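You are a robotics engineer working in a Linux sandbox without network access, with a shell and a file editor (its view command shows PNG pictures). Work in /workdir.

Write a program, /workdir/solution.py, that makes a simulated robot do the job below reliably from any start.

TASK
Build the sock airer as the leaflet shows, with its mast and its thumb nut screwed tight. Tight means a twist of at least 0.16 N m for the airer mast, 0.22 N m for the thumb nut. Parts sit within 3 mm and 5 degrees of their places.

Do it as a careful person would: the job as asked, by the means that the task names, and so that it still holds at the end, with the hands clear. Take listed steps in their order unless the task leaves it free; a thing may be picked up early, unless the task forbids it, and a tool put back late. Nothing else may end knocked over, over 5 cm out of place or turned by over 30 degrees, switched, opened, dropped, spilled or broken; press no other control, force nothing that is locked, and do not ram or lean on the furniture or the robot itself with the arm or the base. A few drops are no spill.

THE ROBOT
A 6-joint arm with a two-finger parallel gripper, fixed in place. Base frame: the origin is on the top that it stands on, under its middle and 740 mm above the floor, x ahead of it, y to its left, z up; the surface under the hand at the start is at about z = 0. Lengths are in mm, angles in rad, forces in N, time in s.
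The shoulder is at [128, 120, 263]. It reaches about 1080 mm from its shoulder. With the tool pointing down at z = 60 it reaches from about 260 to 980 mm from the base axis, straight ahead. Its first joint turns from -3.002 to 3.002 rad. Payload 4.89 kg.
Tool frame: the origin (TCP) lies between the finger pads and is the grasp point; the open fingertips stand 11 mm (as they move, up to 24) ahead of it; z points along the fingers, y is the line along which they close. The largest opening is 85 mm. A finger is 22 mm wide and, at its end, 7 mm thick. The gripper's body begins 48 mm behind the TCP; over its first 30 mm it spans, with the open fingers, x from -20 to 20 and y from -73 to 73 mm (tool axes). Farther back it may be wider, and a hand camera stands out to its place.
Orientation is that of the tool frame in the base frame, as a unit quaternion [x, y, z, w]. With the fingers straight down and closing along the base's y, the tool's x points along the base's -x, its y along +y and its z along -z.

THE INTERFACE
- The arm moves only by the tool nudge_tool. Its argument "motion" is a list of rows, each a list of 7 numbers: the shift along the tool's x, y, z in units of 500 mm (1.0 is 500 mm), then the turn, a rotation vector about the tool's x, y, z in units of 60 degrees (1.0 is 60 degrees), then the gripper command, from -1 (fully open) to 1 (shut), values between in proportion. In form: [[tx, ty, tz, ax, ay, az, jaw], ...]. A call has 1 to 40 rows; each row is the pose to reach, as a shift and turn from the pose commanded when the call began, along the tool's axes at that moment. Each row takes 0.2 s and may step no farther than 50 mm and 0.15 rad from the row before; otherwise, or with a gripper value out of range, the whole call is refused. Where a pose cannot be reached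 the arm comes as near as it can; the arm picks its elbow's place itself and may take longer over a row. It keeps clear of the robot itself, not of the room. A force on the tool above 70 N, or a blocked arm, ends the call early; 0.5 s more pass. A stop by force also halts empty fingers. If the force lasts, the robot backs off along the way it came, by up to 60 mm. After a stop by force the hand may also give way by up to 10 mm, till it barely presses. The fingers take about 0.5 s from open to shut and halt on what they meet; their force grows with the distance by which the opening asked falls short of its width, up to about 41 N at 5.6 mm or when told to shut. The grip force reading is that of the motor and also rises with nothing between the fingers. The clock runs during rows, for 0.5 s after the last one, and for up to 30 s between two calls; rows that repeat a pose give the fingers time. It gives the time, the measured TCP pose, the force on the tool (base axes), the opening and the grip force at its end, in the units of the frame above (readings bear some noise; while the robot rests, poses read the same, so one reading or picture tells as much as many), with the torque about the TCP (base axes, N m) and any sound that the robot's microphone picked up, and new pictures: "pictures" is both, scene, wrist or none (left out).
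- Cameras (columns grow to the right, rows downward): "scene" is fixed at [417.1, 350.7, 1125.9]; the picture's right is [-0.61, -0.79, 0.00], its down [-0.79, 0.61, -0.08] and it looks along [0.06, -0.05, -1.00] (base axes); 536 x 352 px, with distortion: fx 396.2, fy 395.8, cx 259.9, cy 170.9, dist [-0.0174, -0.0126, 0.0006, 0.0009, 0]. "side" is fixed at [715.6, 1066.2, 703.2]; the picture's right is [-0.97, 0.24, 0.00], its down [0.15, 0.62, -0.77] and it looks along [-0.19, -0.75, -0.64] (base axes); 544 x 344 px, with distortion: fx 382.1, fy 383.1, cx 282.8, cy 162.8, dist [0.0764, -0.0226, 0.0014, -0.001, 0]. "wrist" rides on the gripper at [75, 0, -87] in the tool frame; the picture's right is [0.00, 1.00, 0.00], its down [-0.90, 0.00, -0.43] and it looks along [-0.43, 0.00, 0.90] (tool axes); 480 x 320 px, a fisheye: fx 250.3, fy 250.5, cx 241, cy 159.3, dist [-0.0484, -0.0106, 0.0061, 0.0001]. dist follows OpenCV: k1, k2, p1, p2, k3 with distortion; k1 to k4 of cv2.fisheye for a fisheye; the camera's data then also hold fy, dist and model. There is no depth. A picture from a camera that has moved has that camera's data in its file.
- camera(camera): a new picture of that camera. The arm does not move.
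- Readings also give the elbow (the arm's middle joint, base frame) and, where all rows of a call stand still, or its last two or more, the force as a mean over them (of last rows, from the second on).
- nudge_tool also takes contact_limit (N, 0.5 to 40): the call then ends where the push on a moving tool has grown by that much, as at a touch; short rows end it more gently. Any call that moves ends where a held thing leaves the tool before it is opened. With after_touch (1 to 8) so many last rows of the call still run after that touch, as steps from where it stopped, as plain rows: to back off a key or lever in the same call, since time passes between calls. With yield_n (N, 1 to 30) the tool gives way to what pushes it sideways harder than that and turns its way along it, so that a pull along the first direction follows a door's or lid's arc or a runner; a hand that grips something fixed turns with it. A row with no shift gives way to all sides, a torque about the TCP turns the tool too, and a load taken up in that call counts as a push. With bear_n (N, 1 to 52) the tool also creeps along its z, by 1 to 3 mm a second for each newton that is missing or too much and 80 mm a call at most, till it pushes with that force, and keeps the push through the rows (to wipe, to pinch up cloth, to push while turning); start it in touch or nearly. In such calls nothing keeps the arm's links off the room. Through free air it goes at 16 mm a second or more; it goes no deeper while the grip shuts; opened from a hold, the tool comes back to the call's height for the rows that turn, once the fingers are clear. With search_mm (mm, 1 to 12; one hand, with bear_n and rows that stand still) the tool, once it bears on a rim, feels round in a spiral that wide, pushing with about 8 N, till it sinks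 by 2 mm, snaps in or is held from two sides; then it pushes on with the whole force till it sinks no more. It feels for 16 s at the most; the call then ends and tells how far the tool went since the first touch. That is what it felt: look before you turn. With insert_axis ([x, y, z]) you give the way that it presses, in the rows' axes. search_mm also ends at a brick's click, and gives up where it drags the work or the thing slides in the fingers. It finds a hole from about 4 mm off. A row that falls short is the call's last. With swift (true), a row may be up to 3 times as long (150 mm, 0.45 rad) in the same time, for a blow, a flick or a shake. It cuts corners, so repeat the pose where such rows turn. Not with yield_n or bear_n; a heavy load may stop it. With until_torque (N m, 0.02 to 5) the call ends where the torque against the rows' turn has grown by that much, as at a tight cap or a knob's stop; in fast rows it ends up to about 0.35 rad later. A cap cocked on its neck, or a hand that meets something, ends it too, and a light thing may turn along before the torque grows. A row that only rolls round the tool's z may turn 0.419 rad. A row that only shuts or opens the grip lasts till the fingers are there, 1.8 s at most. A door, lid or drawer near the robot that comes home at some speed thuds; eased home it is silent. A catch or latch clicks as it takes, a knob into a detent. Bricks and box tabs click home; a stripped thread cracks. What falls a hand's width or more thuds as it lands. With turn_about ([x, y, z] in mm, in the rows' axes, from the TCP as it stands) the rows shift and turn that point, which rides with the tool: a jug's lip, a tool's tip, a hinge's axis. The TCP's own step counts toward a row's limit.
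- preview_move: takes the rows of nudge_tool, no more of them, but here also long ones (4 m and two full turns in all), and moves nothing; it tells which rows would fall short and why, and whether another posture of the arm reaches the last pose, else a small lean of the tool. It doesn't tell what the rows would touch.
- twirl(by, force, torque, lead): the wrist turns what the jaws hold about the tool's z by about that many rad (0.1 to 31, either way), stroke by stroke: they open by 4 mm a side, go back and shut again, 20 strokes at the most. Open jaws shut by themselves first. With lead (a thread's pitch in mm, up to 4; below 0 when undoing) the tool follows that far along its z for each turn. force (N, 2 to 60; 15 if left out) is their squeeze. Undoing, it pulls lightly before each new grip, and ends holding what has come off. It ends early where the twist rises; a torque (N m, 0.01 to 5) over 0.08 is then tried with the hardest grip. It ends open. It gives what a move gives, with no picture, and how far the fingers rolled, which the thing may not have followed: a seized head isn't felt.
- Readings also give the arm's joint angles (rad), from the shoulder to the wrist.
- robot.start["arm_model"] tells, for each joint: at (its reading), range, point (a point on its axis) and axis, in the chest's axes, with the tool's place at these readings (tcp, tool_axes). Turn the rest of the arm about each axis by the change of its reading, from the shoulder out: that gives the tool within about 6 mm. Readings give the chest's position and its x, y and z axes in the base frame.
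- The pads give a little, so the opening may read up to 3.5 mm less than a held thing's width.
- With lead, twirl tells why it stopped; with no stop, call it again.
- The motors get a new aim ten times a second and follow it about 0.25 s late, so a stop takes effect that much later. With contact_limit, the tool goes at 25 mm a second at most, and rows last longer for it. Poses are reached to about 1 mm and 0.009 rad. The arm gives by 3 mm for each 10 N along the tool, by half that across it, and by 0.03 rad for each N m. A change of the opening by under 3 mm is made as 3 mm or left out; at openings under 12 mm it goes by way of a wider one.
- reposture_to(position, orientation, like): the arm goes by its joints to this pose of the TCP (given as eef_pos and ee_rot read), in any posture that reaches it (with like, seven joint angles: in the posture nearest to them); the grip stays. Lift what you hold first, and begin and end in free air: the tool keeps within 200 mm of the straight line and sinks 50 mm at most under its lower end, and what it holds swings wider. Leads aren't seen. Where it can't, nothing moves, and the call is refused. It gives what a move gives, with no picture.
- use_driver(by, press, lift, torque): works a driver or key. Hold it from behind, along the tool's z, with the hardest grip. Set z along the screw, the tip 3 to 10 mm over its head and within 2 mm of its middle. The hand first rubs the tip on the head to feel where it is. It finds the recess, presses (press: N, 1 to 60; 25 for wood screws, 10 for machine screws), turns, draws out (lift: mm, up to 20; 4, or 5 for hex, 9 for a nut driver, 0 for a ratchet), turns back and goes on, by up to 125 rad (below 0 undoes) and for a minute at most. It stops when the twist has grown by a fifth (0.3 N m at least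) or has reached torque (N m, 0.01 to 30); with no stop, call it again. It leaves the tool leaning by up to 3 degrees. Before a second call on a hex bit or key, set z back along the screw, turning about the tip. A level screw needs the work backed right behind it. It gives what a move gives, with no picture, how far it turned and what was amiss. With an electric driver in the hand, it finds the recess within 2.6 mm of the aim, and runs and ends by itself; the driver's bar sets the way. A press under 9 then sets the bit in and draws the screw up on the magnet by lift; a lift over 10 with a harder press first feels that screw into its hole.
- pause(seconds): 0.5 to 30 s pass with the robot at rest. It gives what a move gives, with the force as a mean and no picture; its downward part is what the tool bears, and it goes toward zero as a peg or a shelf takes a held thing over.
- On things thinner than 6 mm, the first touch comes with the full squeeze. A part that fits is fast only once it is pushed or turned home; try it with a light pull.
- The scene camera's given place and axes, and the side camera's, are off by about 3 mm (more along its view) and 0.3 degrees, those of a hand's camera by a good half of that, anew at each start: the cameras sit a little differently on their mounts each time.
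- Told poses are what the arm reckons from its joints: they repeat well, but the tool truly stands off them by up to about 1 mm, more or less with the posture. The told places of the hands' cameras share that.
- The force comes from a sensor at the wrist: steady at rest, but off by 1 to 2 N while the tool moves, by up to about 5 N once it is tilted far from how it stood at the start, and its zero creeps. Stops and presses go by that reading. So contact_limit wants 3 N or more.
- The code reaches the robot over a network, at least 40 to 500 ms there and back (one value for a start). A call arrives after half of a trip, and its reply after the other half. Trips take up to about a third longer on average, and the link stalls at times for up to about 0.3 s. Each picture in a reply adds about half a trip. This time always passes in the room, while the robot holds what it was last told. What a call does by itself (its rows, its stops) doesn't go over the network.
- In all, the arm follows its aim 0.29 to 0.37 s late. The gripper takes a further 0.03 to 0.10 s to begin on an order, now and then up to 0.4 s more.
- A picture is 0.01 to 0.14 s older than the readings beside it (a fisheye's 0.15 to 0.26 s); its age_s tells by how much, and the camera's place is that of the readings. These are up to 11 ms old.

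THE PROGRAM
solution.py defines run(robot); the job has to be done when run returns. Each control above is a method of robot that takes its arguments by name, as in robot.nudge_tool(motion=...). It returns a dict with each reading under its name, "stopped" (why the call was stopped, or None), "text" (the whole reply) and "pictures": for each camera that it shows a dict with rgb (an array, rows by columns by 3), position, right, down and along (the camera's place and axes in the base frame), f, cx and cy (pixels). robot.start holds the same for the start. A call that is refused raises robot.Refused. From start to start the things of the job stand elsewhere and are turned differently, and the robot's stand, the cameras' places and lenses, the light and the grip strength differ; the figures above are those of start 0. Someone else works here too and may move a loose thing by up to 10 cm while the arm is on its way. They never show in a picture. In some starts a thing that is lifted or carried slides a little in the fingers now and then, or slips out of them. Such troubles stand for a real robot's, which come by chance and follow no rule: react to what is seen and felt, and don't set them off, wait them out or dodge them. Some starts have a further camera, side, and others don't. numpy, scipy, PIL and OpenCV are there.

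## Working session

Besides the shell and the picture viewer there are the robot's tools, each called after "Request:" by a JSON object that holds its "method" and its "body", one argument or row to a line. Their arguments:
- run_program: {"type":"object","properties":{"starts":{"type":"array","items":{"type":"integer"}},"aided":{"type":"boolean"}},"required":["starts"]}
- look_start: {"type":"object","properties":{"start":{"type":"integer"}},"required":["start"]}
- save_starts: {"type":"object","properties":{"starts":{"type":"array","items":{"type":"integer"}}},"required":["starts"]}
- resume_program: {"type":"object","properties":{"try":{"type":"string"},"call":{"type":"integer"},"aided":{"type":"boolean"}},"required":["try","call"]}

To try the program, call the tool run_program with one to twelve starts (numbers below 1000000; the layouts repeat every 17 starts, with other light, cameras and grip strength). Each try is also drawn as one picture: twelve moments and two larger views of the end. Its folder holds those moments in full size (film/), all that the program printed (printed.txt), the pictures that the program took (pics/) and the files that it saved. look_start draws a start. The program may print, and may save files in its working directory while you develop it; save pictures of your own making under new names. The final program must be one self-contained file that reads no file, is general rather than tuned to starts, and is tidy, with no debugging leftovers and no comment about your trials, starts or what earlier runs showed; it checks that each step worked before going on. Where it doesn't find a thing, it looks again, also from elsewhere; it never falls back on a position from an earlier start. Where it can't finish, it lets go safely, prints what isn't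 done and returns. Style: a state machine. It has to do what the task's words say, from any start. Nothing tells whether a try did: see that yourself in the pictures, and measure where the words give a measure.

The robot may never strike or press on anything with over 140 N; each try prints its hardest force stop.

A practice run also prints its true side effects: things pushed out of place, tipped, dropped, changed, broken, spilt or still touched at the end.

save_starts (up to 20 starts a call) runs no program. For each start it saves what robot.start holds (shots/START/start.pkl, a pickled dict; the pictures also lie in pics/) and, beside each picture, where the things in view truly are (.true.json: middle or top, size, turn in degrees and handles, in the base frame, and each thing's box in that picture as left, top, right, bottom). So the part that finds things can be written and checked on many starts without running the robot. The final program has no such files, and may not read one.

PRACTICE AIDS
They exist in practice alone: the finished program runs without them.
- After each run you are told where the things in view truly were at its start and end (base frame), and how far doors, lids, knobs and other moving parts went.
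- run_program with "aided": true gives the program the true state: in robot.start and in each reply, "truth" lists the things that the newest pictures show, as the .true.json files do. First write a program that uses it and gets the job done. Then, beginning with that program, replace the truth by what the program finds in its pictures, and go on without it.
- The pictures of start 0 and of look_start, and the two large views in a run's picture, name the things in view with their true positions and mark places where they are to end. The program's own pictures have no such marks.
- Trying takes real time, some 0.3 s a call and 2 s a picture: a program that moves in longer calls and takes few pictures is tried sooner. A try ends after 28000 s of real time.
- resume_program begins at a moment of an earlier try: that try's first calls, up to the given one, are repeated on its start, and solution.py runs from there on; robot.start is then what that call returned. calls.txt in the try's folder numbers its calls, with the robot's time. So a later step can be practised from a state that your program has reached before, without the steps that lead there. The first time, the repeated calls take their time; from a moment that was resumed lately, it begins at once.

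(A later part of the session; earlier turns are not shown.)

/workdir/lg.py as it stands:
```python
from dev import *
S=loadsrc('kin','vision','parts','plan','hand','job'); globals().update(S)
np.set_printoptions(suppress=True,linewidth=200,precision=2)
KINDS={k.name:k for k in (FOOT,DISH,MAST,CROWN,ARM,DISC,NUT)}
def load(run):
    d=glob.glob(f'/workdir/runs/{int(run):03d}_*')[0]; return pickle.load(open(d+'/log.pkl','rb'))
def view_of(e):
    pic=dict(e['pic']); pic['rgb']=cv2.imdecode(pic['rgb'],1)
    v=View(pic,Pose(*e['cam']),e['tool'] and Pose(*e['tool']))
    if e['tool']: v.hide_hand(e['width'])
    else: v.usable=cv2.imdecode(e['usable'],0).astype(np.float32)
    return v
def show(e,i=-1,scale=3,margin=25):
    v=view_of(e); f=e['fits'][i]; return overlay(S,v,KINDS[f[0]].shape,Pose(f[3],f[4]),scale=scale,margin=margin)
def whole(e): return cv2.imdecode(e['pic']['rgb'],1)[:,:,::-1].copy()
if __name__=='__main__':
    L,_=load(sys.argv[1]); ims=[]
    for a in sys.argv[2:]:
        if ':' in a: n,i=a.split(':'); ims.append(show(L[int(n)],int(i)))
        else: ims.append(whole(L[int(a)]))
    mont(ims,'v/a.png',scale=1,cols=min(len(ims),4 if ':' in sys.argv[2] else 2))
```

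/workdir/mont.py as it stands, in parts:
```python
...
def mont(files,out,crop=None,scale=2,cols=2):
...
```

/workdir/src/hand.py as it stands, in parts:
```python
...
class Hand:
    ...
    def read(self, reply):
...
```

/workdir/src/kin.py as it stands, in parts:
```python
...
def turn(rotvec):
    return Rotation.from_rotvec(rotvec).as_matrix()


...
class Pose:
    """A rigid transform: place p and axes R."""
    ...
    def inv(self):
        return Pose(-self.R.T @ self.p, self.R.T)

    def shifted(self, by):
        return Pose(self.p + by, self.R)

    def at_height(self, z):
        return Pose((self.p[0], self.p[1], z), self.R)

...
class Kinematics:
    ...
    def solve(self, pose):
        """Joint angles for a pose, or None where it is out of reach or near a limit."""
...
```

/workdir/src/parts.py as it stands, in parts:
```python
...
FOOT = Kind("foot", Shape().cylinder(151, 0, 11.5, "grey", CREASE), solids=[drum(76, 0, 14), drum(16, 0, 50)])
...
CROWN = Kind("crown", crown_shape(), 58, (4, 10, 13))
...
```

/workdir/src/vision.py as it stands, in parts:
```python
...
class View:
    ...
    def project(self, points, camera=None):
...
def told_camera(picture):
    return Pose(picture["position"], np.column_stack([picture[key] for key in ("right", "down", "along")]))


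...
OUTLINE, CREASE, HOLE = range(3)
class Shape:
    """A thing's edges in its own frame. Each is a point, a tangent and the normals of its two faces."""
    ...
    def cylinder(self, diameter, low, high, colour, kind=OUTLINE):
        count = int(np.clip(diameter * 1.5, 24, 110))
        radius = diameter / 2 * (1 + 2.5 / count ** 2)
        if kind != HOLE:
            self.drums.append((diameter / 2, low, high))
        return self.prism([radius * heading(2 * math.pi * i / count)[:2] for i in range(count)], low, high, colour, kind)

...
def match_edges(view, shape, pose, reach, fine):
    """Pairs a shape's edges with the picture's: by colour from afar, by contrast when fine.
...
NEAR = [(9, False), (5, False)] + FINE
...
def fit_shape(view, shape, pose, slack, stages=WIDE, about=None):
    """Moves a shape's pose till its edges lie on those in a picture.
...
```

```bash
cd /workdir && cat dev.py t14.py t10.py t11.py mont.py; cat runs/025_start13/printed.txt | head -20
```

```text
import pickle,sys,glob,json,os
import numpy as np, cv2
from mont import mont
def loadsrc(*names):
    g={}
    exec(compile(''.join(open(f'/workdir/src/{n}.py').read() for n in names),'src','exec'),g); return g
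def overlay(S,view,shape,pose,scale=4,margin=25,fine=True,box=None):
    pt,t,o,c=shape.seen_from(pose.inv()(view.camera.p),fine); uv=view.project(pose(pt))
    H,W=view.rgb.shape[:2]
    x0,y0=np.clip(uv.min(0)-margin,0,[W-20,H-20]).astype(int); x1,y1=np.clip(uv.max(0)+margin,[x0+20,y0+20],[W,H]).astype(int)
    if box: x0,y0,x1,y1=box
    im=(view.rgb*(0.6+0.4*view.usable[...,None]))[y0:y1,x0:x1,::-1].astype(np.uint8)
    im=cv2.resize(im,None,fx=scale,fy=scale,interpolation=cv2.INTER_CUBIC)
    f=lambda p:tuple(int(round(v)) for v in (p-[x0,y0]+0.5)*scale-0.5)
    for p in uv: cv2.circle(im,f(p),1,(255,0,255),-1)
    P,U,N,n=S['match_edges'](view,shape,pose,1.5,fine)
    for p in U: cv2.circle(im,f(p),1,(0,255,0),-1)
    return im
from lg import *
L,_=load(sys.argv[1])
for i,e in enumerate(L):
    if not e['fits']: continue
    f=e['fits'][0]; k=KINDS.get(f[0]); g=Pose(f[1],f[2]); v=view_of(e)
    if k in (None,FOOT) : continue
    T=[t for t in e['truth'] or [] if t['name'].endswith(k.name)]
    fn={'GRASP':fit_loose,'AIM':fit_held,'CHECK':fit_seated}[e['state']]
    r=fn(v,k,g); mid=r.pose({'mast':(0,0,97),'arm':(53,0,11),'nut':(0,0,12.5)}.get(k.name,(0,0,k.height/2)))
    t=min(T,key=lambda t:np.linalg.norm(mid-t['centre'])) if T else None
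    print(i,e['state'],k.name,'%.2f %3d'%(r.share,r.count),'d',(r.pose.p-g.p)@g.R,np.degrees(rotvec(g.R.T@r.pose.R)).round(1),'err',t and ((mid-t['centre'])@g.R).round(1))
from dev import *
from lay import things
import time
S=loadsrc('kin','vision','parts','plan'); globals().update(S)
np.set_printoptions(suppress=True,linewidth=200,precision=2)
def true_pose(t,kind):
    c=np.array(t['centre'],float); y=heading(math.radians(t['yaw'])); tl=math.radians(t['tilt'])
    if kind is ARM: return Pose(c*[1,1,0]-53*y+22.5*UP,axes(UP,y))
    if kind is MAST:
        z=y*math.sin(tl)+UP*math.cos(tl); return Pose(c-97*z,axes(z,UP))
    return Pose(c-UP*t['size'][2]/2)
def room_of(s):
    st=pickle.load(open(f'shots/{s}/start.pkl','rb')); T=things(s); r=Room(Kinematics(st))
    for k in (FOOT,DISH,MAST,CROWN,ARM,DISC,NUT):
        for p,t in zip(r.of_kind(k),[t for t in T if t['name'].endswith(k.name)]): p.pose=true_pose(t,k)
    A=r.of_kind(ARM); F=Pose(np.mean([a.pose((53,0,0)) for a in A],0)*[1,1,0],axes(UP,-A[0].pose.R[:,1]))
    r.fixtures=[b.placed(a.pose) for a in A for b in BERTH]+[b.placed(F) for b in BACKDROP]+[b.placed(F@Pose((268,-162,0))) for b in BOARD]
    L=[t for t in T if t['name'].endswith('leaflet')]
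    r.fixtures.append(leaflet_solid(215).placed(Pose(np.array(L[0]['centre'])*[1,1,0],turn(math.radians(L[0]['yaw']+180)*UP) if False else F.R)@Pose((0,-96,0))) if L else leaflet_solid(215).placed(F@Pose((0,100,0))))
    return st,r,F
if __name__=='__main__':
  for s in [int(a) for a in sys.argv[1:]] or range(17):
    st,r,F=room_of(s); here=Pose(st['eef_pos'],Rotation.from_quat(st['ee_rot']).as_matrix()); line='%2d'%s; t0=time.time(); ax=r.foot.pose.p*[1,1,0]
    q0=r.kinematics.solve(Pose(ax+220*UP,pointing_down(bearing(ax)+3)))[0]; n=0
    for p in r.parts[1:]:
        k=p.kind
        if k is ARM: seats=[(0,Pose(ax+177*UP,turn((q0+math.pi/6+pocket_angle(n))*UP))@Pose((19,0,0)))]; n+=1
        else: seats=[(0,Pose(ax+(SEAT[k]+6*(k is MAST))*UP,turn(y*UP))) for y in YAWS]
        c,g=r.best_grasp(p,seats,here)
        if g is None: line+=' %s:NONE'%k.name; p.pose=seats[0][1]; continue
        tool=p.pose@g.pose; hov=backed(tool,HOVER)
        r1=r.space(g.opening).route(here,hov); cs,seat=r.best_seat(p,g,seats); over=(seat@g.pose).shifted(70*UP)
        r2=r.space(k.width,p,g.pose.inv()).route(hov,over)
        line+=' %s:%.1f/%.1f'%(k.name[:2],g.cost,c)+('' if r1 else '!R1')+('' if r2 else '!R2')
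        p.pose=seat; here=backed(seat@g.pose,60)
    print(line,'%.0fs'%(time.time()-t0),flush=True)
from t10 import *
def why(space,tool,caution=1):
    q=space.kinematics.solve(tool)
    if q is None: return 'noIK'
    g=(distances(space.solids,tool(space.balls[:,:3]))-space.balls[:,3]); i=g.argmin(1); g=g.min(1)
    return 'q%s '%q[[0,2,5]]+' '.join('[s%d hi%s gap %.1f ball %s]'%(j,space.solids[3][j],g[j],space.balls[i[j]]) for j in np.flatnonzero(g<caution*space.comfort))
if __name__=='__main__':
    st,r,F=room_of(2)
    for p in r.of_kind(ARM)[:3]:
        g=grasps(ARM)[0]; tool=p.pose@g.pose; sp=r.space(g.opening,p); print(tool.p,why(sp,tool)); print('  ',why(r.space(8,p),tool)); print('  ',why(sp,backed(tool,HOVER)),sp.way_up(backed(tool,HOVER),280)[0])
    st,r,F=room_of(5); p=r.of_kind(DISC)[0]; print(p.pose.p,[t for t in things(5) if 'disc' in t['name']])
    st,r,F=room_of(13); p=r.of_kind(MAST)[0]; print(p.pose.p,p.pose.R[:,2],[t for t in things(13) if 'mast' in t['name']])
    for g in grasps(MAST)[:400:20]: print(g.cost,why(r.space(g.opening,p),p.pose@g.pose))
import cv2,numpy as np,sys
def mont(files,out,crop=None,scale=2,cols=2):
    ims=[]
    for f in files:
        im=cv2.imread(f) if isinstance(f,str) else f
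        if crop: im=im[crop[1]:crop[3],crop[0]:crop[2]]
        im=cv2.resize(im,None,fx=scale,fy=scale,interpolation=cv2.INTER_CUBIC)
        if isinstance(f,str): cv2.putText(im,f.split('/')[-1],(3,14),0,0.5,(255,0,255),1)
        ims.append(im)
    h=max(i.shape[0] for i in ims); w=max(i.shape[1] for i in ims)
    ims=[cv2.copyMakeBorder(i,0,h-i.shape[0],0,w-i.shape[1],0) for i in ims]
    while len(ims)%cols: ims.append(np.zeros_like(ims[0]))
    cv2.imwrite(out,np.vstack([np.hstack(ims[i:i+cols]) for i in range(0,len(ims),cols)]))
calibrate, foot: the foot has moved
calibrate, foot: the foot has moved
calibrate, foot: the foot has moved
calibrate, foot: the foot has moved
calibrate, foot: the foot has moved
calibrate, foot: the foot has moved
calibrate, foot: the foot has moved
calibrate, foot: the foot is not where it was
calibrate, foot: the foot has moved
not done: dish, mast, crown, arm, arm, arm, arm, arm, arm, disc, nut
calls 128 views 51 real 204 s
```

```bash
cd /workdir && python3 - <<'E'
import re
s=open('lg.py').read()
s=s.replace("""    d=glob.glob(f'/workdir/runs/{int(run):03d}_*')[0]; return""","""    run=str(run); a,_,b=run.partition('_'); d=glob.glob(f'/workdir/runs/{int(a):03d}_start{b or "*"}')[0]; return""")
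open('lg.py','w').write(s)
E
cat > t16.py <<'E'
from lg import *
def cal(views,poses,mount,extra):
    def unpack(x):
        return mount @ Pose(x[:3]*(2,2,3), turn(0.004 * x[3:6]))
    x=np.zeros(12)
    for it in range(3):
        m=unpack(x)
        for v in views: v.camera=v.tool@m
        if it: 
            at=poses[0].shifted(x[6:9]*(10,10,0.3))
            pairs=[match_edges(v,FOOT.shape,at,2.0 if it==1 else 1.5,True) for v in views]
        else: pairs=[match_edges(v,FOOT.shape,p,2.5,True) for v,p in zip(views,poses)]
        def misses(x):
            at=poses[0].shifted(x[6:9]*(10,10,0.3)); out=[x]
            for v,(pt,uv,n,_) in zip(views,pairs):
                pt=pt*(1+extra[1]*x[10],1+extra[1]*x[10],1)
                pr=v.project(at(pt),v.tool@unpack(x)); c=np.array([v.lens['cx'],v.lens['cy']]); pr=c+(pr-c)*(1+extra[2]*x[11])
                out.append(((pr-uv)*n).sum(1)+extra[0]*x[9])
            return np.concatenate(out)
        r=least_squares(misses,x,loss='soft_l1',f_scale=0.5); x=r.x
    res=r.fun[12:]
    return x,poses[0].shifted(x[6:9]*(10,10,0.3)),np.sqrt(np.mean(np.minimum(res**2,1))),len(res)
for run in sys.argv[1:]:
    L,_=load(run); E=[e for e in L if e['state']=='CALIBRATE'][:5]
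    T=[t for t in E[0]['truth'] if t['name'].endswith('foot')][0]
    print(run,T['centre'],T['size'])
    for extra in ((0,0,0),(0.3,0,0),(0.3,0.01,0),(0.3,0,0.01)):
        views=[view_of(e) for e in E]; poses=[Pose(e['fits'][0][3],e['fits'][0][4]) for e in E]
        mount=views[0].tool.inv()@views[0].camera
        x,at,rms,n=cal(views,poses,mount,extra)
        print('  ',extra,x[:3]*(2,2,3),x[3:6]*4,'foot err',at.p-np.array(T['centre'])*(1,1,0),'blur %.2f dia %.2f f %.2f%%'%(extra[0]*x[9],151*(1+extra[1]*x[10]),100*extra[2]*x[11]),'rms %.3f'%rms,n)
E
python3 t16.py 24 25_0 25_5 25_13
```

```text
24 [681.0, 213.0, 25.0] [150.0, 150.0, 50.0]
   (0, 0, 0) [ 1.5  -1.05 -1.82] [-5.11 -7.02  2.03] foot err [-1.39  0.67 -0.48] blur 0.00 dia 151.00 f 0.00% rms 0.566 1221
   (0.3, 0, 0) [-0.01 -0.05 -0.36] [-2.43 -1.8  -0.04] foot err [-0.92  0.17  0.06] blur -0.21 dia 151.00 f 0.00% rms 0.397 1199
   (0.3, 0.01, 0) [ 0.14  0.06 -0.98] [-2.32 -2.27 -0.07] foot err [-0.96  0.23  0.3 ] blur -0.55 dia 151.90 f 0.00% rms 0.420 1193
   (0.3, 0, 0.01) [-0.01 -0.14 -0.17] [-2.9  -1.78 -0.16] foot err [-0.91  0.17  0.06] blur -0.14 dia 151.00 f -0.16% rms 0.394 1198
25_0 [574.0, 160.0, 25.0] [150.0, 150.0, 50.0]
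   (0, 0, 0) [ 0.62 -0.9  -6.91] [-3.92  0.94  3.53] foot err [-0.72  0.67  0.61] blur 0.00 dia 151.00 f 0.00% rms 0.576 1222
   (0.3, 0, 0) [ 0.63 -0.27 -5.09] [-1.69  1.42  1.23] foot err [-0.5   0.3   1.07] blur -0.43 dia 151.00 f 0.00% rms 0.550 1197
   (0.3, 0.01, 0) [ 0.43 -0.65 -7.16] [-3.65  1.82  2.95] foot err [-0.39  0.24  0.88] blur -0.85 dia 153.64 f 0.00% rms 0.500 1171
   (0.3, 0, 0.01) [ 0.1  -1.58 -5.42] [-6.79  2.55  3.96] foot err [-0.18 -0.08  0.26] blur -0.07 dia 151.00 f 0.25% rms 0.400 1145
25_5 [486.0, 242.0, 25.0] [150.0, 150.0, 50.0]
   (0, 0, 0) [-2.6  -1.99 -3.56] [-3.83  2.18  4.2 ] foot err [0.09 0.73 1.19] blur 0.00 dia 151.00 f 0.00% rms 0.424 1206
   (0.3, 0, 0) [-2.77 -2.23 -3.17] [-4.63  2.91  3.12] foot err [0.1  0.66 1.17] blur -0.08 dia 151.00 f 0.00% rms 0.382 1205
   (0.3, 0.01, 0) [-2.58 -2.06 -4.31] [-4.34  1.92  4.88] foot err [0.07 0.72 1.5 ] blur -0.56 dia 152.53 f 0.00% rms 0.411 1206
   (0.3, 0, 0.01) [-2.65 -2.71 -2.54] [-6.76  2.45  2.05] foot err [0.08 0.62 1.14] blur 0.07 dia 151.00 f -0.42% rms 0.379 1217
25_13 [398.0, -488.0, 25.0] [150.0, 150.0, 50.0]
   (0, 0, 0) [ 0.35  4.46 -2.08] [-6.18  4.8   0.56] foot err [ 0.29 -0.47  1.15] blur 0.00 dia 151.00 f 0.00% rms 0.320 1180
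   (0.3, 0, 0) [ 0.37  4.45 -1.88] [-6.08  4.68  0.74] foot err [ 0.29 -0.47  1.15] blur -0.06 dia 151.00 f 0.00% rms 0.320 1180
   (0.3, 0.01, 0) [ 1.79  7.66 13.16] [ 0.07  0.68 -0.01] foot err [ 0.51 -0.47 -0.03] blur 0.04 dia 151.84 f 0.00% rms 0.388 66
   (0.3, 0, 0.01) [ 0.31  4.25 -1.5 ] [-6.97  4.98  0.46] foot err [ 0.29 -0.48  1.16] blur -0.00 dia 151.00 f -0.24% rms 0.318 1179
```

```bash
cd /workdir && python3 - <<'E'
from lg import *
ims=[]
for run,i in (('25_0',8),('25_13',8),('25_5',9),('24',8)):
    L,_=load(run); e=L[i]; im=whole(e); ims.append(cv2.resize(im[:260,60:420],None,fx=1.6,fy=1.6,interpolation=cv2.INTER_CUBIC))
mont(ims,'v/a.png',scale=1,cols=2)
E
```

```text
(no output)
```

View /workdir/v/a.png

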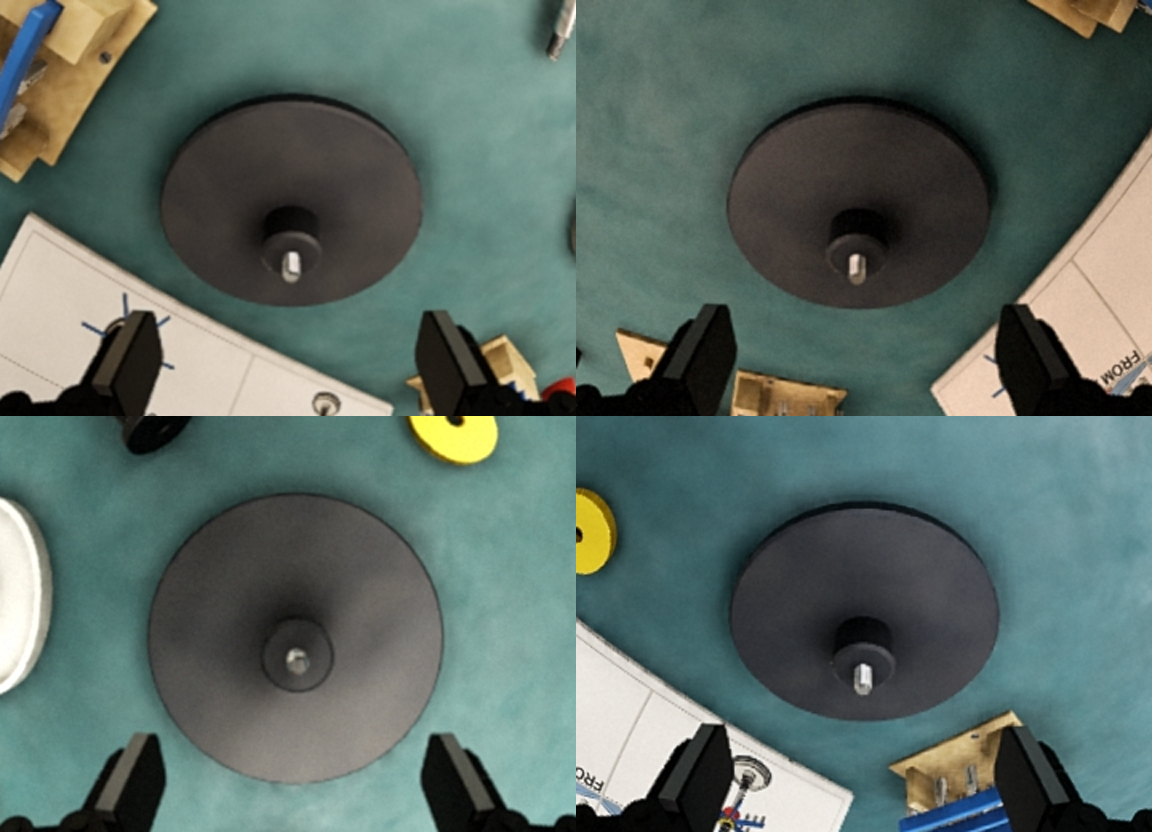

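```bash
cd /workdir && cat > t16.py <<'E'
from lg import *
def cal(views,poses,mount,shape,zs=1.0):
    def unpack(x): return mount @ Pose(x[:3]*(2,2,3), turn(0.004 * x[3:6]))
    def place(x): return poses[0].shifted(x[6:9]*(10,10,zs))
    x=np.zeros(10)
    for it,reach in enumerate((3,3,2,1.5,1.5)):
        if it:
            for v in views: v.camera=v.tool@unpack(x)
        pairs=[match_edges(v,shape,place(x) if it else p,reach,True) for v,p in zip(views,poses)]
        def misses(x):
            return np.concatenate([x]+[((v.project(place(x)(pt),v.tool@unpack(x))-uv)*n).sum(1)+0.3*x[9] for v,(pt,uv,n,_) in zip(views,pairs)])
        for _ in range(5):
            m=misses(x); J=np.array([(misses(x+1e-3*e)-m)/1e-3 for e in np.eye(len(x))]); w=1/(1+(m/(0.3*reach))**2)/0.5**2; w[:len(x)]=1
            x=x-np.linalg.solve((J*w)@J.T,(J*w)@m)
    res=misses(x)[10:]
    return x,place(x),np.sqrt(np.mean(np.minimum(res**2,1))),len(res),pairs,res
if __name__=='__main__':
  for run in sys.argv[1:]:
    L,_=load(run); E=[e for e in L if e['state']=='CALIBRATE'][:5]
    T=[t for t in E[0]['truth'] if t['name'].endswith('foot')][0]
    print(run,T['centre'],T['size'])
    for D,H,kind in ((151,11.5,CREASE),(150,12,CREASE),(150,13,CREASE),(150,14,CREASE),(150,14,OUTLINE),(150,13,OUTLINE)):
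        views=[view_of(e) for e in E]; poses=[Pose(e['fits'][0][3],e['fits'][0][4]) for e in E]
        mount=views[0].tool.inv()@views[0].camera
        x,at,rms,n,_,_=cal(views,poses,mount,Shape().cylinder(D,0,H,'grey',kind))
        print('  ',D,H,kind,x[:3]*(2,2,3),x[3:6]*4,'foot err',at.p-np.array(T['centre'])*(1,1,0),'blur %.2f'%(0.3*x[9]),'rms %.3f'%rms,n)
E
python3 t16.py 24 25_0 25_5 25_13
```

```text
24 [681.0, 213.0, 25.0] [150.0, 150.0, 50.0]
   151 11.5 1 [-0.2  -0.32 -0.63] [-3.57 -1.23 -0.1 ] foot err [-0.86  0.09 -0.16] blur -0.02 rms 0.389 1196
   150 12 1 [-0.1  -0.08  0.31] [-2.48 -1.62  0.06] foot err [-0.88  0.13 -0.56] blur 0.10 rms 0.453 1194
   150 13 1 [-0.12 -0.11  0.32] [-2.49 -1.54 -0.11] foot err [-0.89  0.12 -1.65] blur 0.13 rms 0.463 1197
   150 14 1 [-0.1  -0.05  0.33] [-2.3  -1.63 -0.08] foot err [-0.9   0.13 -2.64] blur 0.13 rms 0.469 1195
   150 14 0 [-0.36  0.19 -0.48] [-2.89 -0.88  1.9 ] foot err [-0.79  0.22 -1.19] blur -0.10 rms 0.475 1118
   150 13 0 [-0.24 -0.02 -0.22] [-3.25 -1.28  1.54] foot err [-0.83  0.19 -0.6 ] blur -0.06 rms 0.458 1116
25_0 [574.0, 160.0, 25.0] [150.0, 150.0, 50.0]
   151 11.5 1 [ 0.26 -0.91 -5.25] [-4.33  2.13  3.59] foot err [-0.28  0.05  0.62] blur -0.09 rms 0.475 1192
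   150 12 1 [-0.18 -0.32 -5.8 ] [-2.32  4.08  5.59] foot err [-0.83  0.8   0.92] blur -0.26 rms 0.558 1210
   150 13 1 [-0.36 -0.33 -6.33] [-3.02  4.22  7.59] foot err [-0.74  0.86  0.3 ] blur -0.24 rms 0.556 1221
   150 14 1 [-0.5  -0.4  -6.55] [-3.69  4.58  8.22] foot err [-0.64  0.9  -0.39] blur -0.29 rms 0.558 1226
   150 14 0 [ 0.27 -1.39 -6.7 ] [-7.08  2.18  4.45] foot err [-0.65  0.87 -0.4 ] blur -0.27 rms 0.544 1125
   150 13 0 [-0.01 -0.97 -6.37] [-5.37  3.19  4.44] foot err [-0.71  0.83  0.44] blur -0.27 rms 0.543 1124
25_5 [486.0, 242.0, 25.0] [150.0, 150.0, 50.0]
   151 11.5 1 [-2.76 -2.64 -3.24] [-6.33  2.78  2.07] foot err [0.11 0.56 0.97] blur 0.06 rms 0.387 1225
   150 12 1 [-2.75 -2.51 -2.33] [-5.44  2.78  2.14] foot err [0.11 0.58 0.36] blur 0.25 rms 0.432 1225
   150 13 1 [-2.74 -2.49 -2.3 ] [-5.33  2.74  2.17] foot err [ 0.1   0.58 -0.67] blur 0.25 rms 0.440 1230
   150 14 1 [-2.75 -2.49 -2.28] [-5.33  2.76  2.13] foot err [ 0.1   0.57 -1.68] blur 0.26 rms 0.438 1230
   150 14 0 [-2.76 -2.57 -2.59] [-6.23  2.64  3.24] foot err [ 0.13  0.6  -1.13] blur 0.17 rms 0.438 1136
   150 13 0 [-2.8  -2.54 -2.66] [-6.19  2.85  3.04] foot err [ 0.14  0.6  -0.11] blur 0.18 rms 0.436 1136
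25_13 [398.0, -488.0, 25.0] [150.0, 150.0, 50.0]
   151 11.5 1 [ 0.38  4.41 -1.95] [-6.28  4.62  0.71] foot err [ 0.28 -0.47  1.23] blur -0.06 rms 0.342 1186
   150 12 1 [ 0.44  4.48 -1.3 ] [-5.76  4.46  0.31] foot err [ 0.24 -0.46  0.64] blur 0.20 rms 0.404 1198
   150 13 1 [ 0.44  4.52 -1.28] [-5.56  4.47  0.06] foot err [ 0.24 -0.46 -0.38] blur 0.20 rms 0.428 1201
   150 14 1 [ 0.44  4.59 -1.34] [-5.36  4.54 -0.16] foot err [ 0.23 -0.45 -1.37] blur 0.21 rms 0.444 1204
   150 14 0 [ 0.26  4.1  -2.2 ] [-8.19  4.85  1.96] foot err [ 0.15 -0.55 -0.49] blur 0.16 rms 0.448 1125
   150 13 0 [ 0.41  4.23 -1.9 ] [-7.44  4.16  2.65] foot err [ 0.2  -0.53  0.28] blur 0.16 rms 0.411 1125
```

```bash
cd /workdir && cat > t17.py <<'E'
from t16 import *
import matplotlib; matplotlib.use('Agg'); import matplotlib.pyplot as plt
runs=sys.argv[1:]; fig,ax=plt.subplots(len(runs),5,figsize=(15,2.2*len(runs)))
for k,run in enumerate(runs):
    L,_=load(run); E=[e for e in L if e['state']=='CALIBRATE'][:5]
    views=[view_of(e) for e in E]; poses=[Pose(e['fits'][0][3],e['fits'][0][4]) for e in E]
    mount=views[0].tool.inv()@views[0].camera
    print(run,[ (told_camera(v.lens).p-v.camera.p).round(2).tolist() for v in views])
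    x,at,rms,n,pairs,res=cal(views,poses,mount,Shape().cylinder(151,0,11.5,'grey',CREASE)); i=0
    for j,(pt,uv,nn,_) in enumerate(pairs):
        r=res[i:i+len(pt)]; i+=len(pt); a=np.degrees(np.arctan2(pt[:,1],pt[:,0]))
        ax[k,j].scatter(a,r,c=pt[:,2],s=5,vmin=0,vmax=12,cmap='coolwarm'); ax[k,j].set_ylim(-1.5,1.5); ax[k,j].grid()
plt.tight_layout(); plt.savefig('v/a.png',dpi=75)
E
python3 t17.py 24 25_0 25_5 25_13
```

```text
Traceback (most recent call last):
  File "/workdir/t17.py", line 2, in <module>
    import matplotlib; matplotlib.use('Agg'); import matplotlib.pyplot as plt
    ^^^^^^^^^^^^^^^^^
ModuleNotFoundError: No module named 'matplotlib'
```

View /workdir/v/a.png

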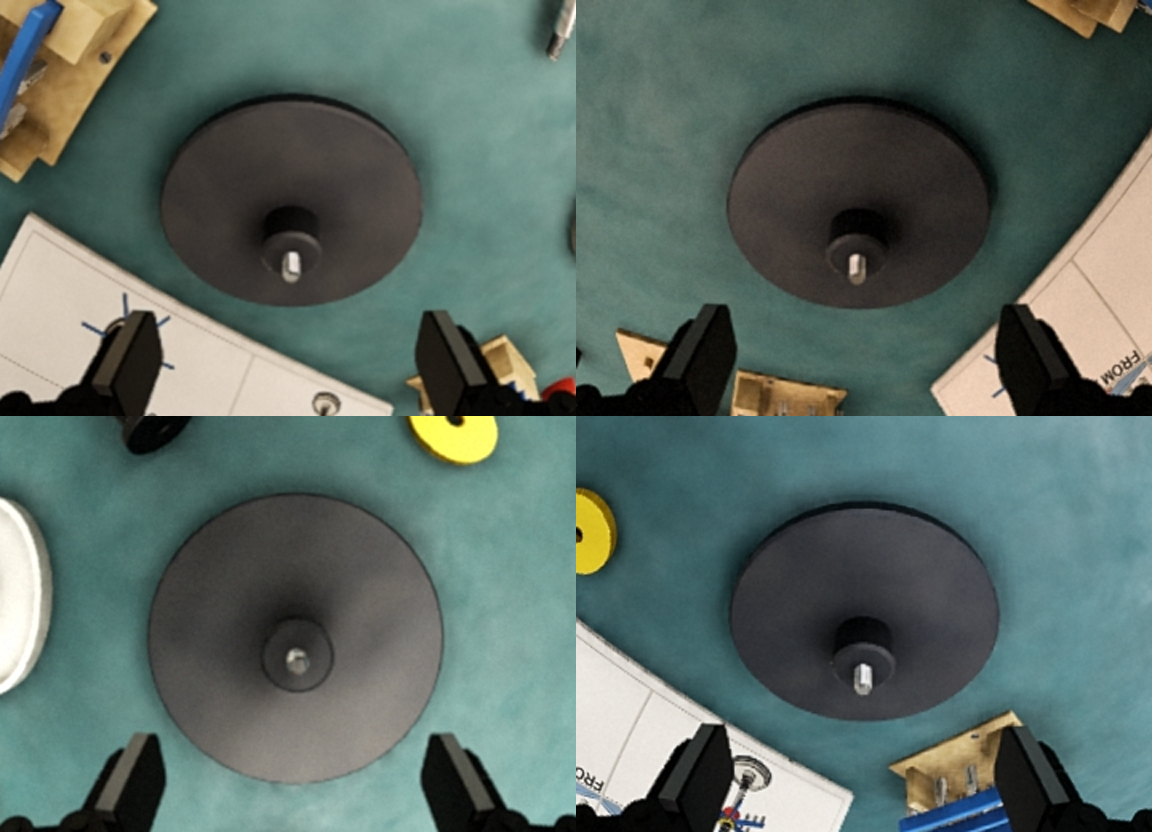

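```bash
cd /workdir && cat > t17.py <<'E'
from t16 import *
runs=sys.argv[1:]; im=np.full((130*len(runs),5*200,3),255,np.uint8)
for k,run in enumerate(runs):
    L,_=load(run); E=[e for e in L if e['state']=='CALIBRATE'][:5]
    views=[view_of(e) for e in E]; poses=[Pose(e['fits'][0][3],e['fits'][0][4]) for e in E]
    mount=views[0].tool.inv()@views[0].camera
    print(run,[ (told_camera(v.lens).p-v.camera.p).round(2).tolist() for v in views])
    x,at,rms,n,pairs,res=cal(views,poses,mount,Shape().cylinder(151,0,11.5,'grey',CREASE)); i=0
    for j,(pt,uv,nn,_) in enumerate(pairs):
        r=res[i:i+len(pt)]; i+=len(pt); a=np.degrees(np.arctan2(pt[:,1],pt[:,0]))
        for y in (-40,0,40): cv2.line(im,(j*200+10,k*130+65+y),(j*200+190,k*130+65+y),(200,200,200) if y else (0,0,0))
        for aa,rr,z in zip(a,r,pt[:,2]): cv2.circle(im,(int(j*200+100+aa/2),int(k*130+65-np.clip(rr,-1.5,1.5)*40)),1,(255,0,0) if z<1 else (0,0,255) if z>11 else (0,160,0),-1)
cv2.imwrite('v/a.png',im)
E
python3 t17.py 24 25_0 25_5 25_13
```

```text
24 [[0.44, 1.71, 0.07], [-0.02, 1.0, 0.38], [0.0, -0.06, 0.18], [1.64, -0.08, 0.41], [1.95, 0.99, -0.01]]
25_0 [[1.47, 1.43, -0.13], [0.39, 0.99, 0.4], [0.15, -0.15, -0.03], [0.92, -0.49, 0.18], [1.75, -0.28, -0.03]]
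25_5 [[-0.95, 0.9, 0.06], [-0.81, 0.02, -0.13], [-0.08, -0.58, -0.09], [1.5, 0.74, -0.11], [0.84, 2.12, -0.16]]
25_13 [[-1.87, -1.84, 0.08], [-0.62, -2.52, -0.26], [0.41, -1.11, 0.53], [0.44, -0.14, -0.1], [-0.76, 0.52, 0.03]]
```

View /workdir/v/a.png

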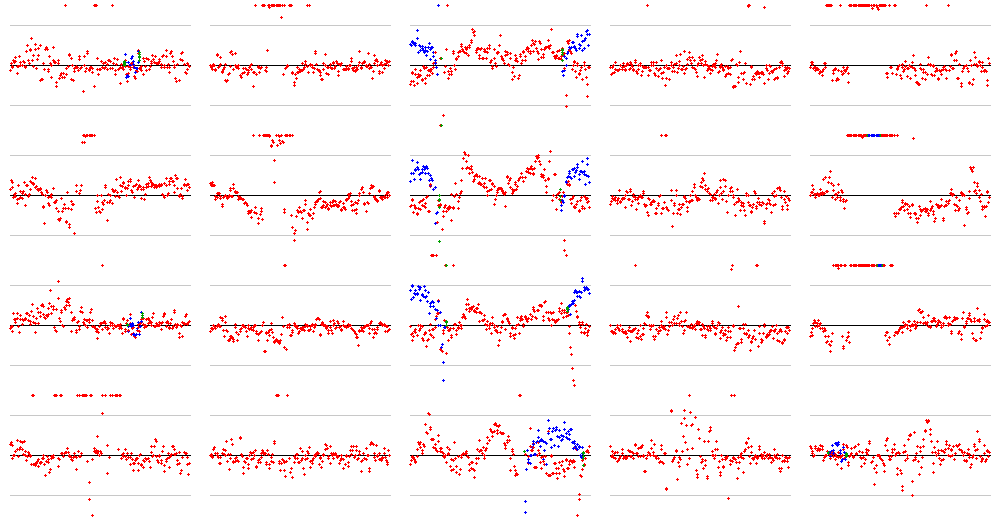

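```bash
cd /workdir && cat > t18.py <<'E'
from t16 import *
data=[]
for run in sys.argv[1:]:
    L,_=load(run); E=[e for e in L if e['state']=='CALIBRATE'][:5]; data.append(E)
for D,H,rho,kind in ((151,11.5,0,CREASE),(150,14,1,OUTLINE),(150,14,2,OUTLINE),(150,14,3,OUTLINE),(150,12,1,OUTLINE),(150,12,0,OUTLINE),(151,11,0,OUTLINE),(151,11,0,CREASE),(150,14,2,CREASE)):
    line=''
    for E in data:
        views=[view_of(e) for e in E]; poses=[Pose(e['fits'][0][3],e['fits'][0][4]) for e in E]
        mount=views[0].tool.inv()@views[0].camera
        x,at,rms,n,_,res=cal(views,poses,mount,Shape(rho).cylinder(D,0,H,'grey',kind))
        line+=' | mz %.1f fz %.1f b %.2f rms %.3f med %.3f'%(x[2]*3,at.p[2],0.3*x[9],rms,np.median(abs(res)))
    print(D,H,rho,kind,line)
E
python3 t18.py 24 25_0 25_5 25_13
python3 - <<'E'
from lg import *
ims=[]
L,_=load('25_0')
for i in (6,7,10):
    e=L[i]; v=view_of(e); f=e['fits'][0]; P=Pose(f[3],f[4]); uv=v.project(P([(75*np.cos(a),75*np.sin(a),12) for a in np.radians(np.arange(0,360,2))])); k=np.argmin(uv[:,1]); x,y=uv[k].astype(int)
    ims.append(cv2.resize(whole(e)[max(y-12,0):y+18,x-25:x+25],None,fx=7,fy=7,interpolation=cv2.INTER_CUBIC))
mont(ims,'v/a.png',scale=1,cols=3)
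E
```

```text
151 11.5 0 1  | mz -0.6 fz -0.2 b -0.02 rms 0.389 med 0.167 | mz -5.2 fz 0.6 b -0.09 rms 0.475 med 0.264 | mz -3.2 fz 1.0 b 0.06 rms 0.387 med 0.160 | mz -2.0 fz 1.2 b -0.06 rms 0.342 med 0.145
150 14 1 0  | mz -0.1 fz -1.1 b 0.01 rms 0.456 med 0.221 | mz -6.1 fz -0.3 b -0.24 rms 0.538 med 0.343 | mz -2.5 fz -0.6 b 0.21 rms 0.436 med 0.201 | mz -1.6 fz -0.2 b 0.15 rms 0.414 med 0.197
150 14 2 0  | mz 0.4 fz -1.1 b 0.09 rms 0.447 med 0.208 | mz -5.5 fz -0.2 b -0.20 rms 0.542 med 0.354 | mz -2.4 fz -0.1 b 0.25 rms 0.421 med 0.220 | mz -1.1 fz 0.0 b 0.18 rms 0.393 med 0.190
150 14 3 0  | mz 2.1 fz 0.3 b -0.93 rms 0.531 med 0.319 | mz -4.7 fz -0.1 b -0.25 rms 0.550 med 0.340 | mz -2.0 fz -0.1 b 0.36 rms 0.423 med 0.198 | mz -0.5 fz 0.1 b 0.22 rms 0.386 med 0.189
150 12 1 0  | mz 0.5 fz 0.0 b 0.10 rms 0.426 med 0.194 | mz -5.5 fz 0.9 b -0.17 rms 0.550 med 0.370 | mz -2.4 fz 1.1 b 0.26 rms 0.400 med 0.189 | mz -1.0 fz 1.2 b 0.19 rms 0.371 med 0.167
150 12 0 0  | mz -0.0 fz -0.0 b 0.02 rms 0.442 med 0.208 | mz -6.2 fz 0.9 b -0.21 rms 0.541 med 0.357 | mz -2.7 fz 0.9 b 0.18 rms 0.412 med 0.192 | mz -1.6 fz 1.0 b 0.16 rms 0.394 med 0.180
151 11 0 0  | mz -0.7 fz 0.5 b -0.03 rms 0.387 med 0.166 | mz -5.5 fz 1.1 b 0.02 rms 0.453 med 0.228 | mz -3.4 fz 1.8 b 0.02 rms 0.360 med 0.160 | mz -1.9 fz 1.8 b -0.09 rms 0.324 med 0.135
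151 11 0 1  | mz -0.6 fz 0.3 b -0.02 rms 0.386 med 0.165 | mz -5.3 fz 1.0 b -0.04 rms 0.469 med 0.250 | mz -3.2 fz 1.5 b 0.06 rms 0.373 med 0.160 | mz -1.8 fz 1.6 b -0.06 rms 0.327 med 0.137
150 14 2 1  | mz 0.8 fz -1.7 b 0.17 rms 0.454 med 0.226 | mz -5.2 fz -0.2 b -0.27 rms 0.564 med 0.360 | mz -1.7 fz -1.0 b 0.34 rms 0.448 med 0.197 | mz -0.7 fz -0.4 b 0.22 rms 0.412 med 0.196
```

View /workdir/v/a.png

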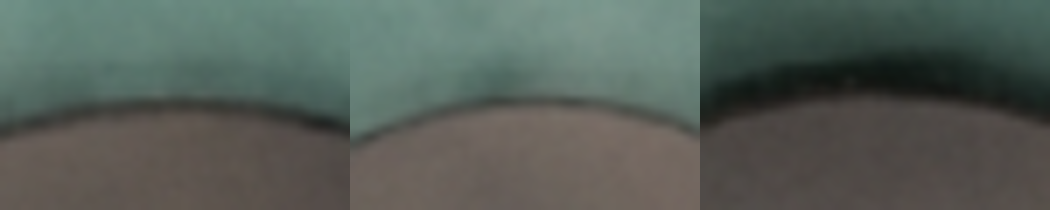

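```bash
cd /workdir && cat > t19.py <<'E'
from t16 import *
for run in sys.argv[1:]:
  L,_=load(run); E=[e for e in L if e['state']=='CALIBRATE'][:5]; print(run)
  for D,H,rho,kind in ((151,11.5,0,CREASE),(151,12,0,OUTLINE),(150,14,2,OUTLINE),(150.5,14,2,OUTLINE)):
    views=[view_of(e) for e in E]; poses=[Pose(e['fits'][0][3],e['fits'][0][4]) for e in E]
    mount=views[0].tool.inv()@views[0].camera
    x,at,rms,n,_,res=cal(views,poses,mount,Shape(rho).cylinder(D,0,H,'grey',kind))
    m=views[0].tool.inv()@views[0].camera; line='%s mz %.1f fz %.1f'%((D,H,rho),x[2]*3,at.p[2])
    for e in [e for e in L if e['state']=='GRASP' and e['part'] in('dish','crown','disc')][:6]:
        v=view_of(e); v.camera=v.tool@m; f=e['fits'][0]; k=KINDS[e['part']]
        r=fit_shape(v,k.shape,Pose(f[3],f[4]).at_height(0),(5,5,4,0,0,0.1*(k is CROWN)),NEAR); line+=' | %s@%d %.1f (%.2f)'%(k.name,v.tool.p[2],r.pose.p[2],r.share)
    print('  ',line)
E
python3 t19.py 24 25_0 25_5; sed -n 36,121p runs/025_start0/log.txt | cut -c1-220
```

```text
24
   (151, 11.5, 0) mz -0.6 fz -0.2 | dish@108 -0.1 (1.00) | dish@32 0.4 (0.94) | crown@103 -0.6 (0.98) | crown@28 -0.1 (1.00) | disc@102 -1.3 (0.89) | disc@27 -1.0 (0.97)
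   (151, 12, 0) mz -1.0 fz -0.1 | dish@108 0.2 (1.00) | dish@32 0.7 (0.94) | crown@103 -0.3 (0.98) | crown@28 0.2 (1.00) | disc@102 -1.0 (0.89) | disc@27 -0.7 (0.97)
   (150, 14, 2) mz 0.4 fz -1.1 | dish@108 -1.3 (0.99) | dish@32 -0.8 (0.94) | crown@103 -1.8 (0.98) | crown@28 -1.3 (0.99) | disc@102 -2.4 (0.89) | disc@27 -2.2 (0.97)
   (150.5, 14, 2) mz -0.1 fz -1.1 | dish@108 -0.8 (1.00) | dish@32 -0.3 (0.94) | crown@103 -1.3 (0.98) | crown@28 -0.9 (0.99) | disc@102 -1.9 (0.89) | disc@27 -1.7 (0.97)
25_0
   (151, 11.5, 0) mz -5.2 fz 0.6 | dish@109 0.3 (1.00) | dish@32 1.0 (0.95) | crown@100 -0.5 (0.99) | crown@29 0.5 (0.97)
   (151, 12, 0) mz -5.8 fz 0.7 | dish@109 0.9 (1.00) | dish@32 1.6 (0.96) | crown@100 0.0 (0.99) | crown@29 0.7 (0.98)
   (150, 14, 2) mz -5.5 fz -0.2 | dish@109 0.6 (0.99) | dish@32 1.3 (0.96) | crown@100 -0.4 (0.99) | crown@29 0.2 (0.97)
   (150.5, 14, 2) mz -5.8 fz 0.0 | dish@109 0.9 (1.00) | dish@32 1.7 (0.96) | crown@100 -0.1 (0.99) | crown@29 0.6 (0.98)
25_5
   (151, 11.5, 0) mz -3.2 fz 1.0 | dish@108 1.1 (0.99) | dish@32 1.7 (0.95) | dish@107 1.0 (1.00) | dish@32 1.7 (0.93) | dish@107 0.0 (0.00) | dish@107 0.6 (0.08)
   (151, 12, 0) mz -3.5 fz 0.9 | dish@108 1.6 (0.99) | dish@32 2.1 (0.95) | dish@107 1.5 (1.00) | dish@32 2.1 (0.93) | dish@107 0.0 (0.00) | dish@107 -1.5 (0.07)
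   (150, 14, 2) mz -2.4 fz -0.1 | dish@108 0.4 (0.99) | dish@32 0.9 (0.95) | dish@107 0.3 (1.00) | dish@32 0.9 (0.94) | dish@107 0.0 (0.00) | dish@107 -1.4 (0.07)
   (150.5, 14, 2) mz -2.8 fz -0.0 | dish@108 0.8 (0.99) | dish@32 1.4 (0.95) | dish@107 0.7 (1.00) | dish@32 1.4 (0.93) | dish@107 0.0 (0.00) | dish@107 -1.8 (0.08)
    view 11 wrist_view call 25 tcp [548.6 426.  109.6]
      fit dish 1.00 268 moved [2.46 1.91 0.05] [ 0.  -0.1  0. ] at [551.6 427.2   0.1]
      fit dish 1.00 267 moved [-0.01  0.02  0.  ] [0. 0. 0.] at [551.6 427.2   0. ]
    view 12 wrist_view call 28 tcp [551.6 426.6  32.3]
      fit dish 0.95 210 moved [-0.55 -0.05  0.78] [ 0.1 -0.1  0. ] at [551.1 427.2   0.8]
      fit dish 0.84 185 moved [-0.14  0.25  0.  ] [0. 0. 0.] at [550.9 427.4   0. ]
    grip [ 0.   0.  28.3] [ 0.  0. -1.] open 61 cost 0.0 w 40.5 aside False
AIM dish call 31 t 45
    view 13 wrist_view call 33 tcp [555.8 193.4 102.2]
      fit dish 0.92 183 moved [-0.06 -0.42 -2.56] [-0.1 -0.  -0. ] at [555.7 193.1  71.3]
      fit dish 0.98 197 moved [-0.07 -0.27 -3.23] [ 0.3  0.2 -0. ] at [555.7 193.3  70.7]
      fit foot 0.92 89 moved [ 0.07 -2.98  0.  ] [0. 0. 0.] at [573.7 159.7   0. ]
    grip [-0.05  0.47 31.53] [ 0.   -0.01 -1.  ] seat [573.71 159.72  14.  ]
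INSERT dish call 33 t 48
    #38 nudge_tool [573.7, 159.6, 65.6] F [-0.2, -0.5, -0.8] w 40.5 | stopped in row 5: the force on the tool changed by as much as was asked; the commanded pose now lies on the row's line, as far along as the tool got
    #39 nudge_tool [573.4, 161.2, 45.0] F [-2.5, -7.6, 6.2] w 40.5 | : [[1.0, 0.0, 0.0001], [0.0, 1.0, 0.0], [-0.0001, 0.0, 1.0]]
    over seat -0.5 miss [-0.2   0.74]
RELEASE dish call 39 t 83
CHECK dish call 41 t 85
    view 14 wrist_view call 42 tcp [573.4 163.9  93. ]
      fit dish 1.00 240 moved [-0.06  1.14  0.58] [-0.  -0.1  0. ] at [573.7 160.9  14.6]
    vs truth [-0.3 -1.3 -0.2] tilt 0 foot [ 0.7 -0.3  0. ] tilt 0
CHOOSE dish call 42 t 86
GRASP mast call 42 t 86
    view 15 wrist_view call 44 tcp [371.4 297.9 102. ]
      fit mast 0.71 194 moved [6.86 1.54 3.11] [ 0.   1.3 -1.6] at [267.6 311.9  23.1]
    view 16 wrist_view call 47 tcp [348.9 301.5  34. ]
      fit mast 0.59 112 moved [-0.47 -0.01 -3.26] [-0.2 -1.9  0.2] at [267.1 311.9  19.8]
    grip [13.16  0.   79.79] [-0.94  0.   -0.34] open 36 cost 0.2 w 18.0 aside False
AIM mast call 50 t 98
    view 17 wrist_view call 52 tcp [573.3 173.5 155.9]
      fit mast 0.73 109 moved [ 0.41  0.08 -0.42] [-0.1 -0.1 -0.1] at [574.  216.9  87.2]
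      fit mast 0.72 108 moved [ 0.4  -0.14 -0.76] [ 0.  -0.1 -0.1] at [574.  216.6  86.8]
      fit foot 0.77 91 moved [-0.35  0.58  0.  ] [0. 0. 0.] at [573.4 160.3   0. ]
    grip [13.27  0.15 80.18] [-0.94  0.   -0.34] seat [573.36 160.3   42.  ]
INSERT mast call 52 t 106
    #60 nudge_tool [573.0, 174.1, 122.0] F [-1.6, -0.5, -3.6] w 18.0 | stopped in row 4: the force on the tool changed by as much as was asked; the commanded pose now lies on the row's line, as far along as the tool got
    over seat -0.1 miss [-0.11  0.16]
RELEASE mast call 60 t 118
CHECK mast call 62 t 120
    view 18 wrist_view call 63 tcp [573.  221.  139.7]
      fit mast 0.88 224 moved [-0.36  0.06 -0.24] [ 0.4 -0.   0. ] at [573.  160.4  41.8]
    vs truth [0.4 0.3 0. ] tilt 0 foot [0.4 0.3 0. ] tilt 0
SCREW mast call 63 t 121
    view 19 wrist_view call 65 tcp [573.3 159.1 289.4]
      fit foot 1.00 140 moved [0.1  0.43 0.  ] [0. 0. 0.] at [573.5 160.7   0. ]
    view 20 wrist_view call 82 tcp [573.2 159.8 290.5]
      fit foot 1.00 152 moved [-1.16 -1.11  0.  ] [0. 0. 0.] at [572.3 159.6   0. ]
    view 21 wrist_view call 83 tcp [573.2 159.8 290.5]
      fit mast 0.87 135 moved [ 0.3  -0.14  1.5 ] [ 0.1 -0.   0. ] at [572.6 159.5  37.5]
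    #79 twirl [573.2, 159.8, 182.0] F [0.5, 0.1, -0.8] w 38.5 | fingers rolled: 10.28 / strokes: 6 / stopped: the twist at the wrist rose to the torque asked for
    vs truth [-0.7 -0.4  0. ] tilt 0 foot [-0.7 -0.4  0. ] tilt 0
CHOOSE mast call 83 t 298
GRASP crown call 83 t 298
    view 22 wrist_view call 85 tcp [849.1 535.4 100.5]
      fit crown 0.73 211 moved [ 7.99  3.28 -0.38] [ 0.  -0.2  0. ] at [884.1 554.   -0.4]
      fit crown 0.73 213 moved [-0.38 -0.2   0.  ] [0. 0. 0.] at [883.7 553.8   0. ]
      fit crown 0.70 205 moved [0.01 0.03 0.  ] [0.  0.  1.7] at [883.7 553.8   0. ]
      fit crown 0.68 197 moved [-0.01  0.01  0.  ] [ 0.   0.  -2.9] at [883.7 553.8   0. ]
      fit crown 0.99 288 moved [-0.02 -0.01  0.  ] [0.  0.  8.2] at [883.7 553.8   0. ]
      fit crown 0.99 288 moved [-0.01 -0.    0.  ] [ 0.   0.  -3.8] at [883.7 553.8   0. ]
      fit crown 0.69 201 moved [-0.    0.02  0.  ] [0.  0.  6.5] at [883.7 553.8   0. ]
    view 23 wrist_view call 88 tcp [876.8 550.   29.3]
      fit crown 0.98 283 moved [0.21 0.1  0.2 ] [-0.1  0.1 -0. ] at [883.9 553.9   0.2]
      fit crown 0.97 281 moved [0.45 0.22 0.  ] [0. 0. 0.] at [884.3 554.1   0. ]
      fit crown 0.68 197 moved [-0.04 -0.03  0.  ] [ 0.   0.  -0.4] at [884.3 554.1   0. ]
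      fit crown 0.97 282 moved [-0. -0.  0.] [ 0.  0. 12.] at [884.3 554.1   0. ]
      fit crown 0.97 281 moved [-0. -0.  0.] [ 0.  0. -0.] at [884.3 554.1   0. ]
      fit crown 0.97 281 moved [-0.  0.  0.] [  0.   0. -12.] at [884.3 554.1   0. ]
      fit crown 0.70 202 moved [-0.06 -0.05  0.  ] [ 0.   0.  -0.6] at [884.3 554.    0. ]
    grip [-5.33 -1.43 26.3 ] [ 0.48  0.13 -0.87] open 78 cost 2.0 w 57.6 aside False
AIM crown call 91 t 315
    view 24 wrist_view call 93 tcp [569.7 154.5 279.7]
      fit crown 0.99 225 moved [-0.14  0.02 -0.24] [0.1 0.2 0.8] at [567.6 152.5 252.7]
      fit crown 0.99 224 moved [-0.12  0.07 -0.3 ] [0.1 0.2 0.8] at [567.7 152.6 252.7]
      fit foot 0.97 196 moved [ 0.58 -0.04  0.  ] [0. 0. 0.] at [572.9 159.6   0. ]
    grip [-5.34 -1.49 26.55] [ 0.49  0.12 -0.87] seat [572.87 159.58 171.  ]
INSERT crown call 93 t 324
    #96 nudge_tool [569.2, 155.4, 198.5] F [-1.2, 1.0, 1.8] w 57.6 | stopped in row 12: the force on the tool changed by as much as was asked; the commanded pose now lies on the row's line, as far along as the tool got
    over seat 0.9 miss [-0.07 -0.11]
RELEASE crown call 96 t 334
CHECK crown call 98 t 337
    view 25 wrist_view call 99 tcp [552.  137.6 241.5]
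      fit crown 0.92 269 moved [0.41 0.   0.28] [-0.2 -0.2 -0.1] at [573.3 159.6 171.3]
    vs truth [0.2 0.6 0.3] tilt 0 foot [-0.1 -0.4  0. ] tilt 0
CHOOSE crown call 99 t 338
```

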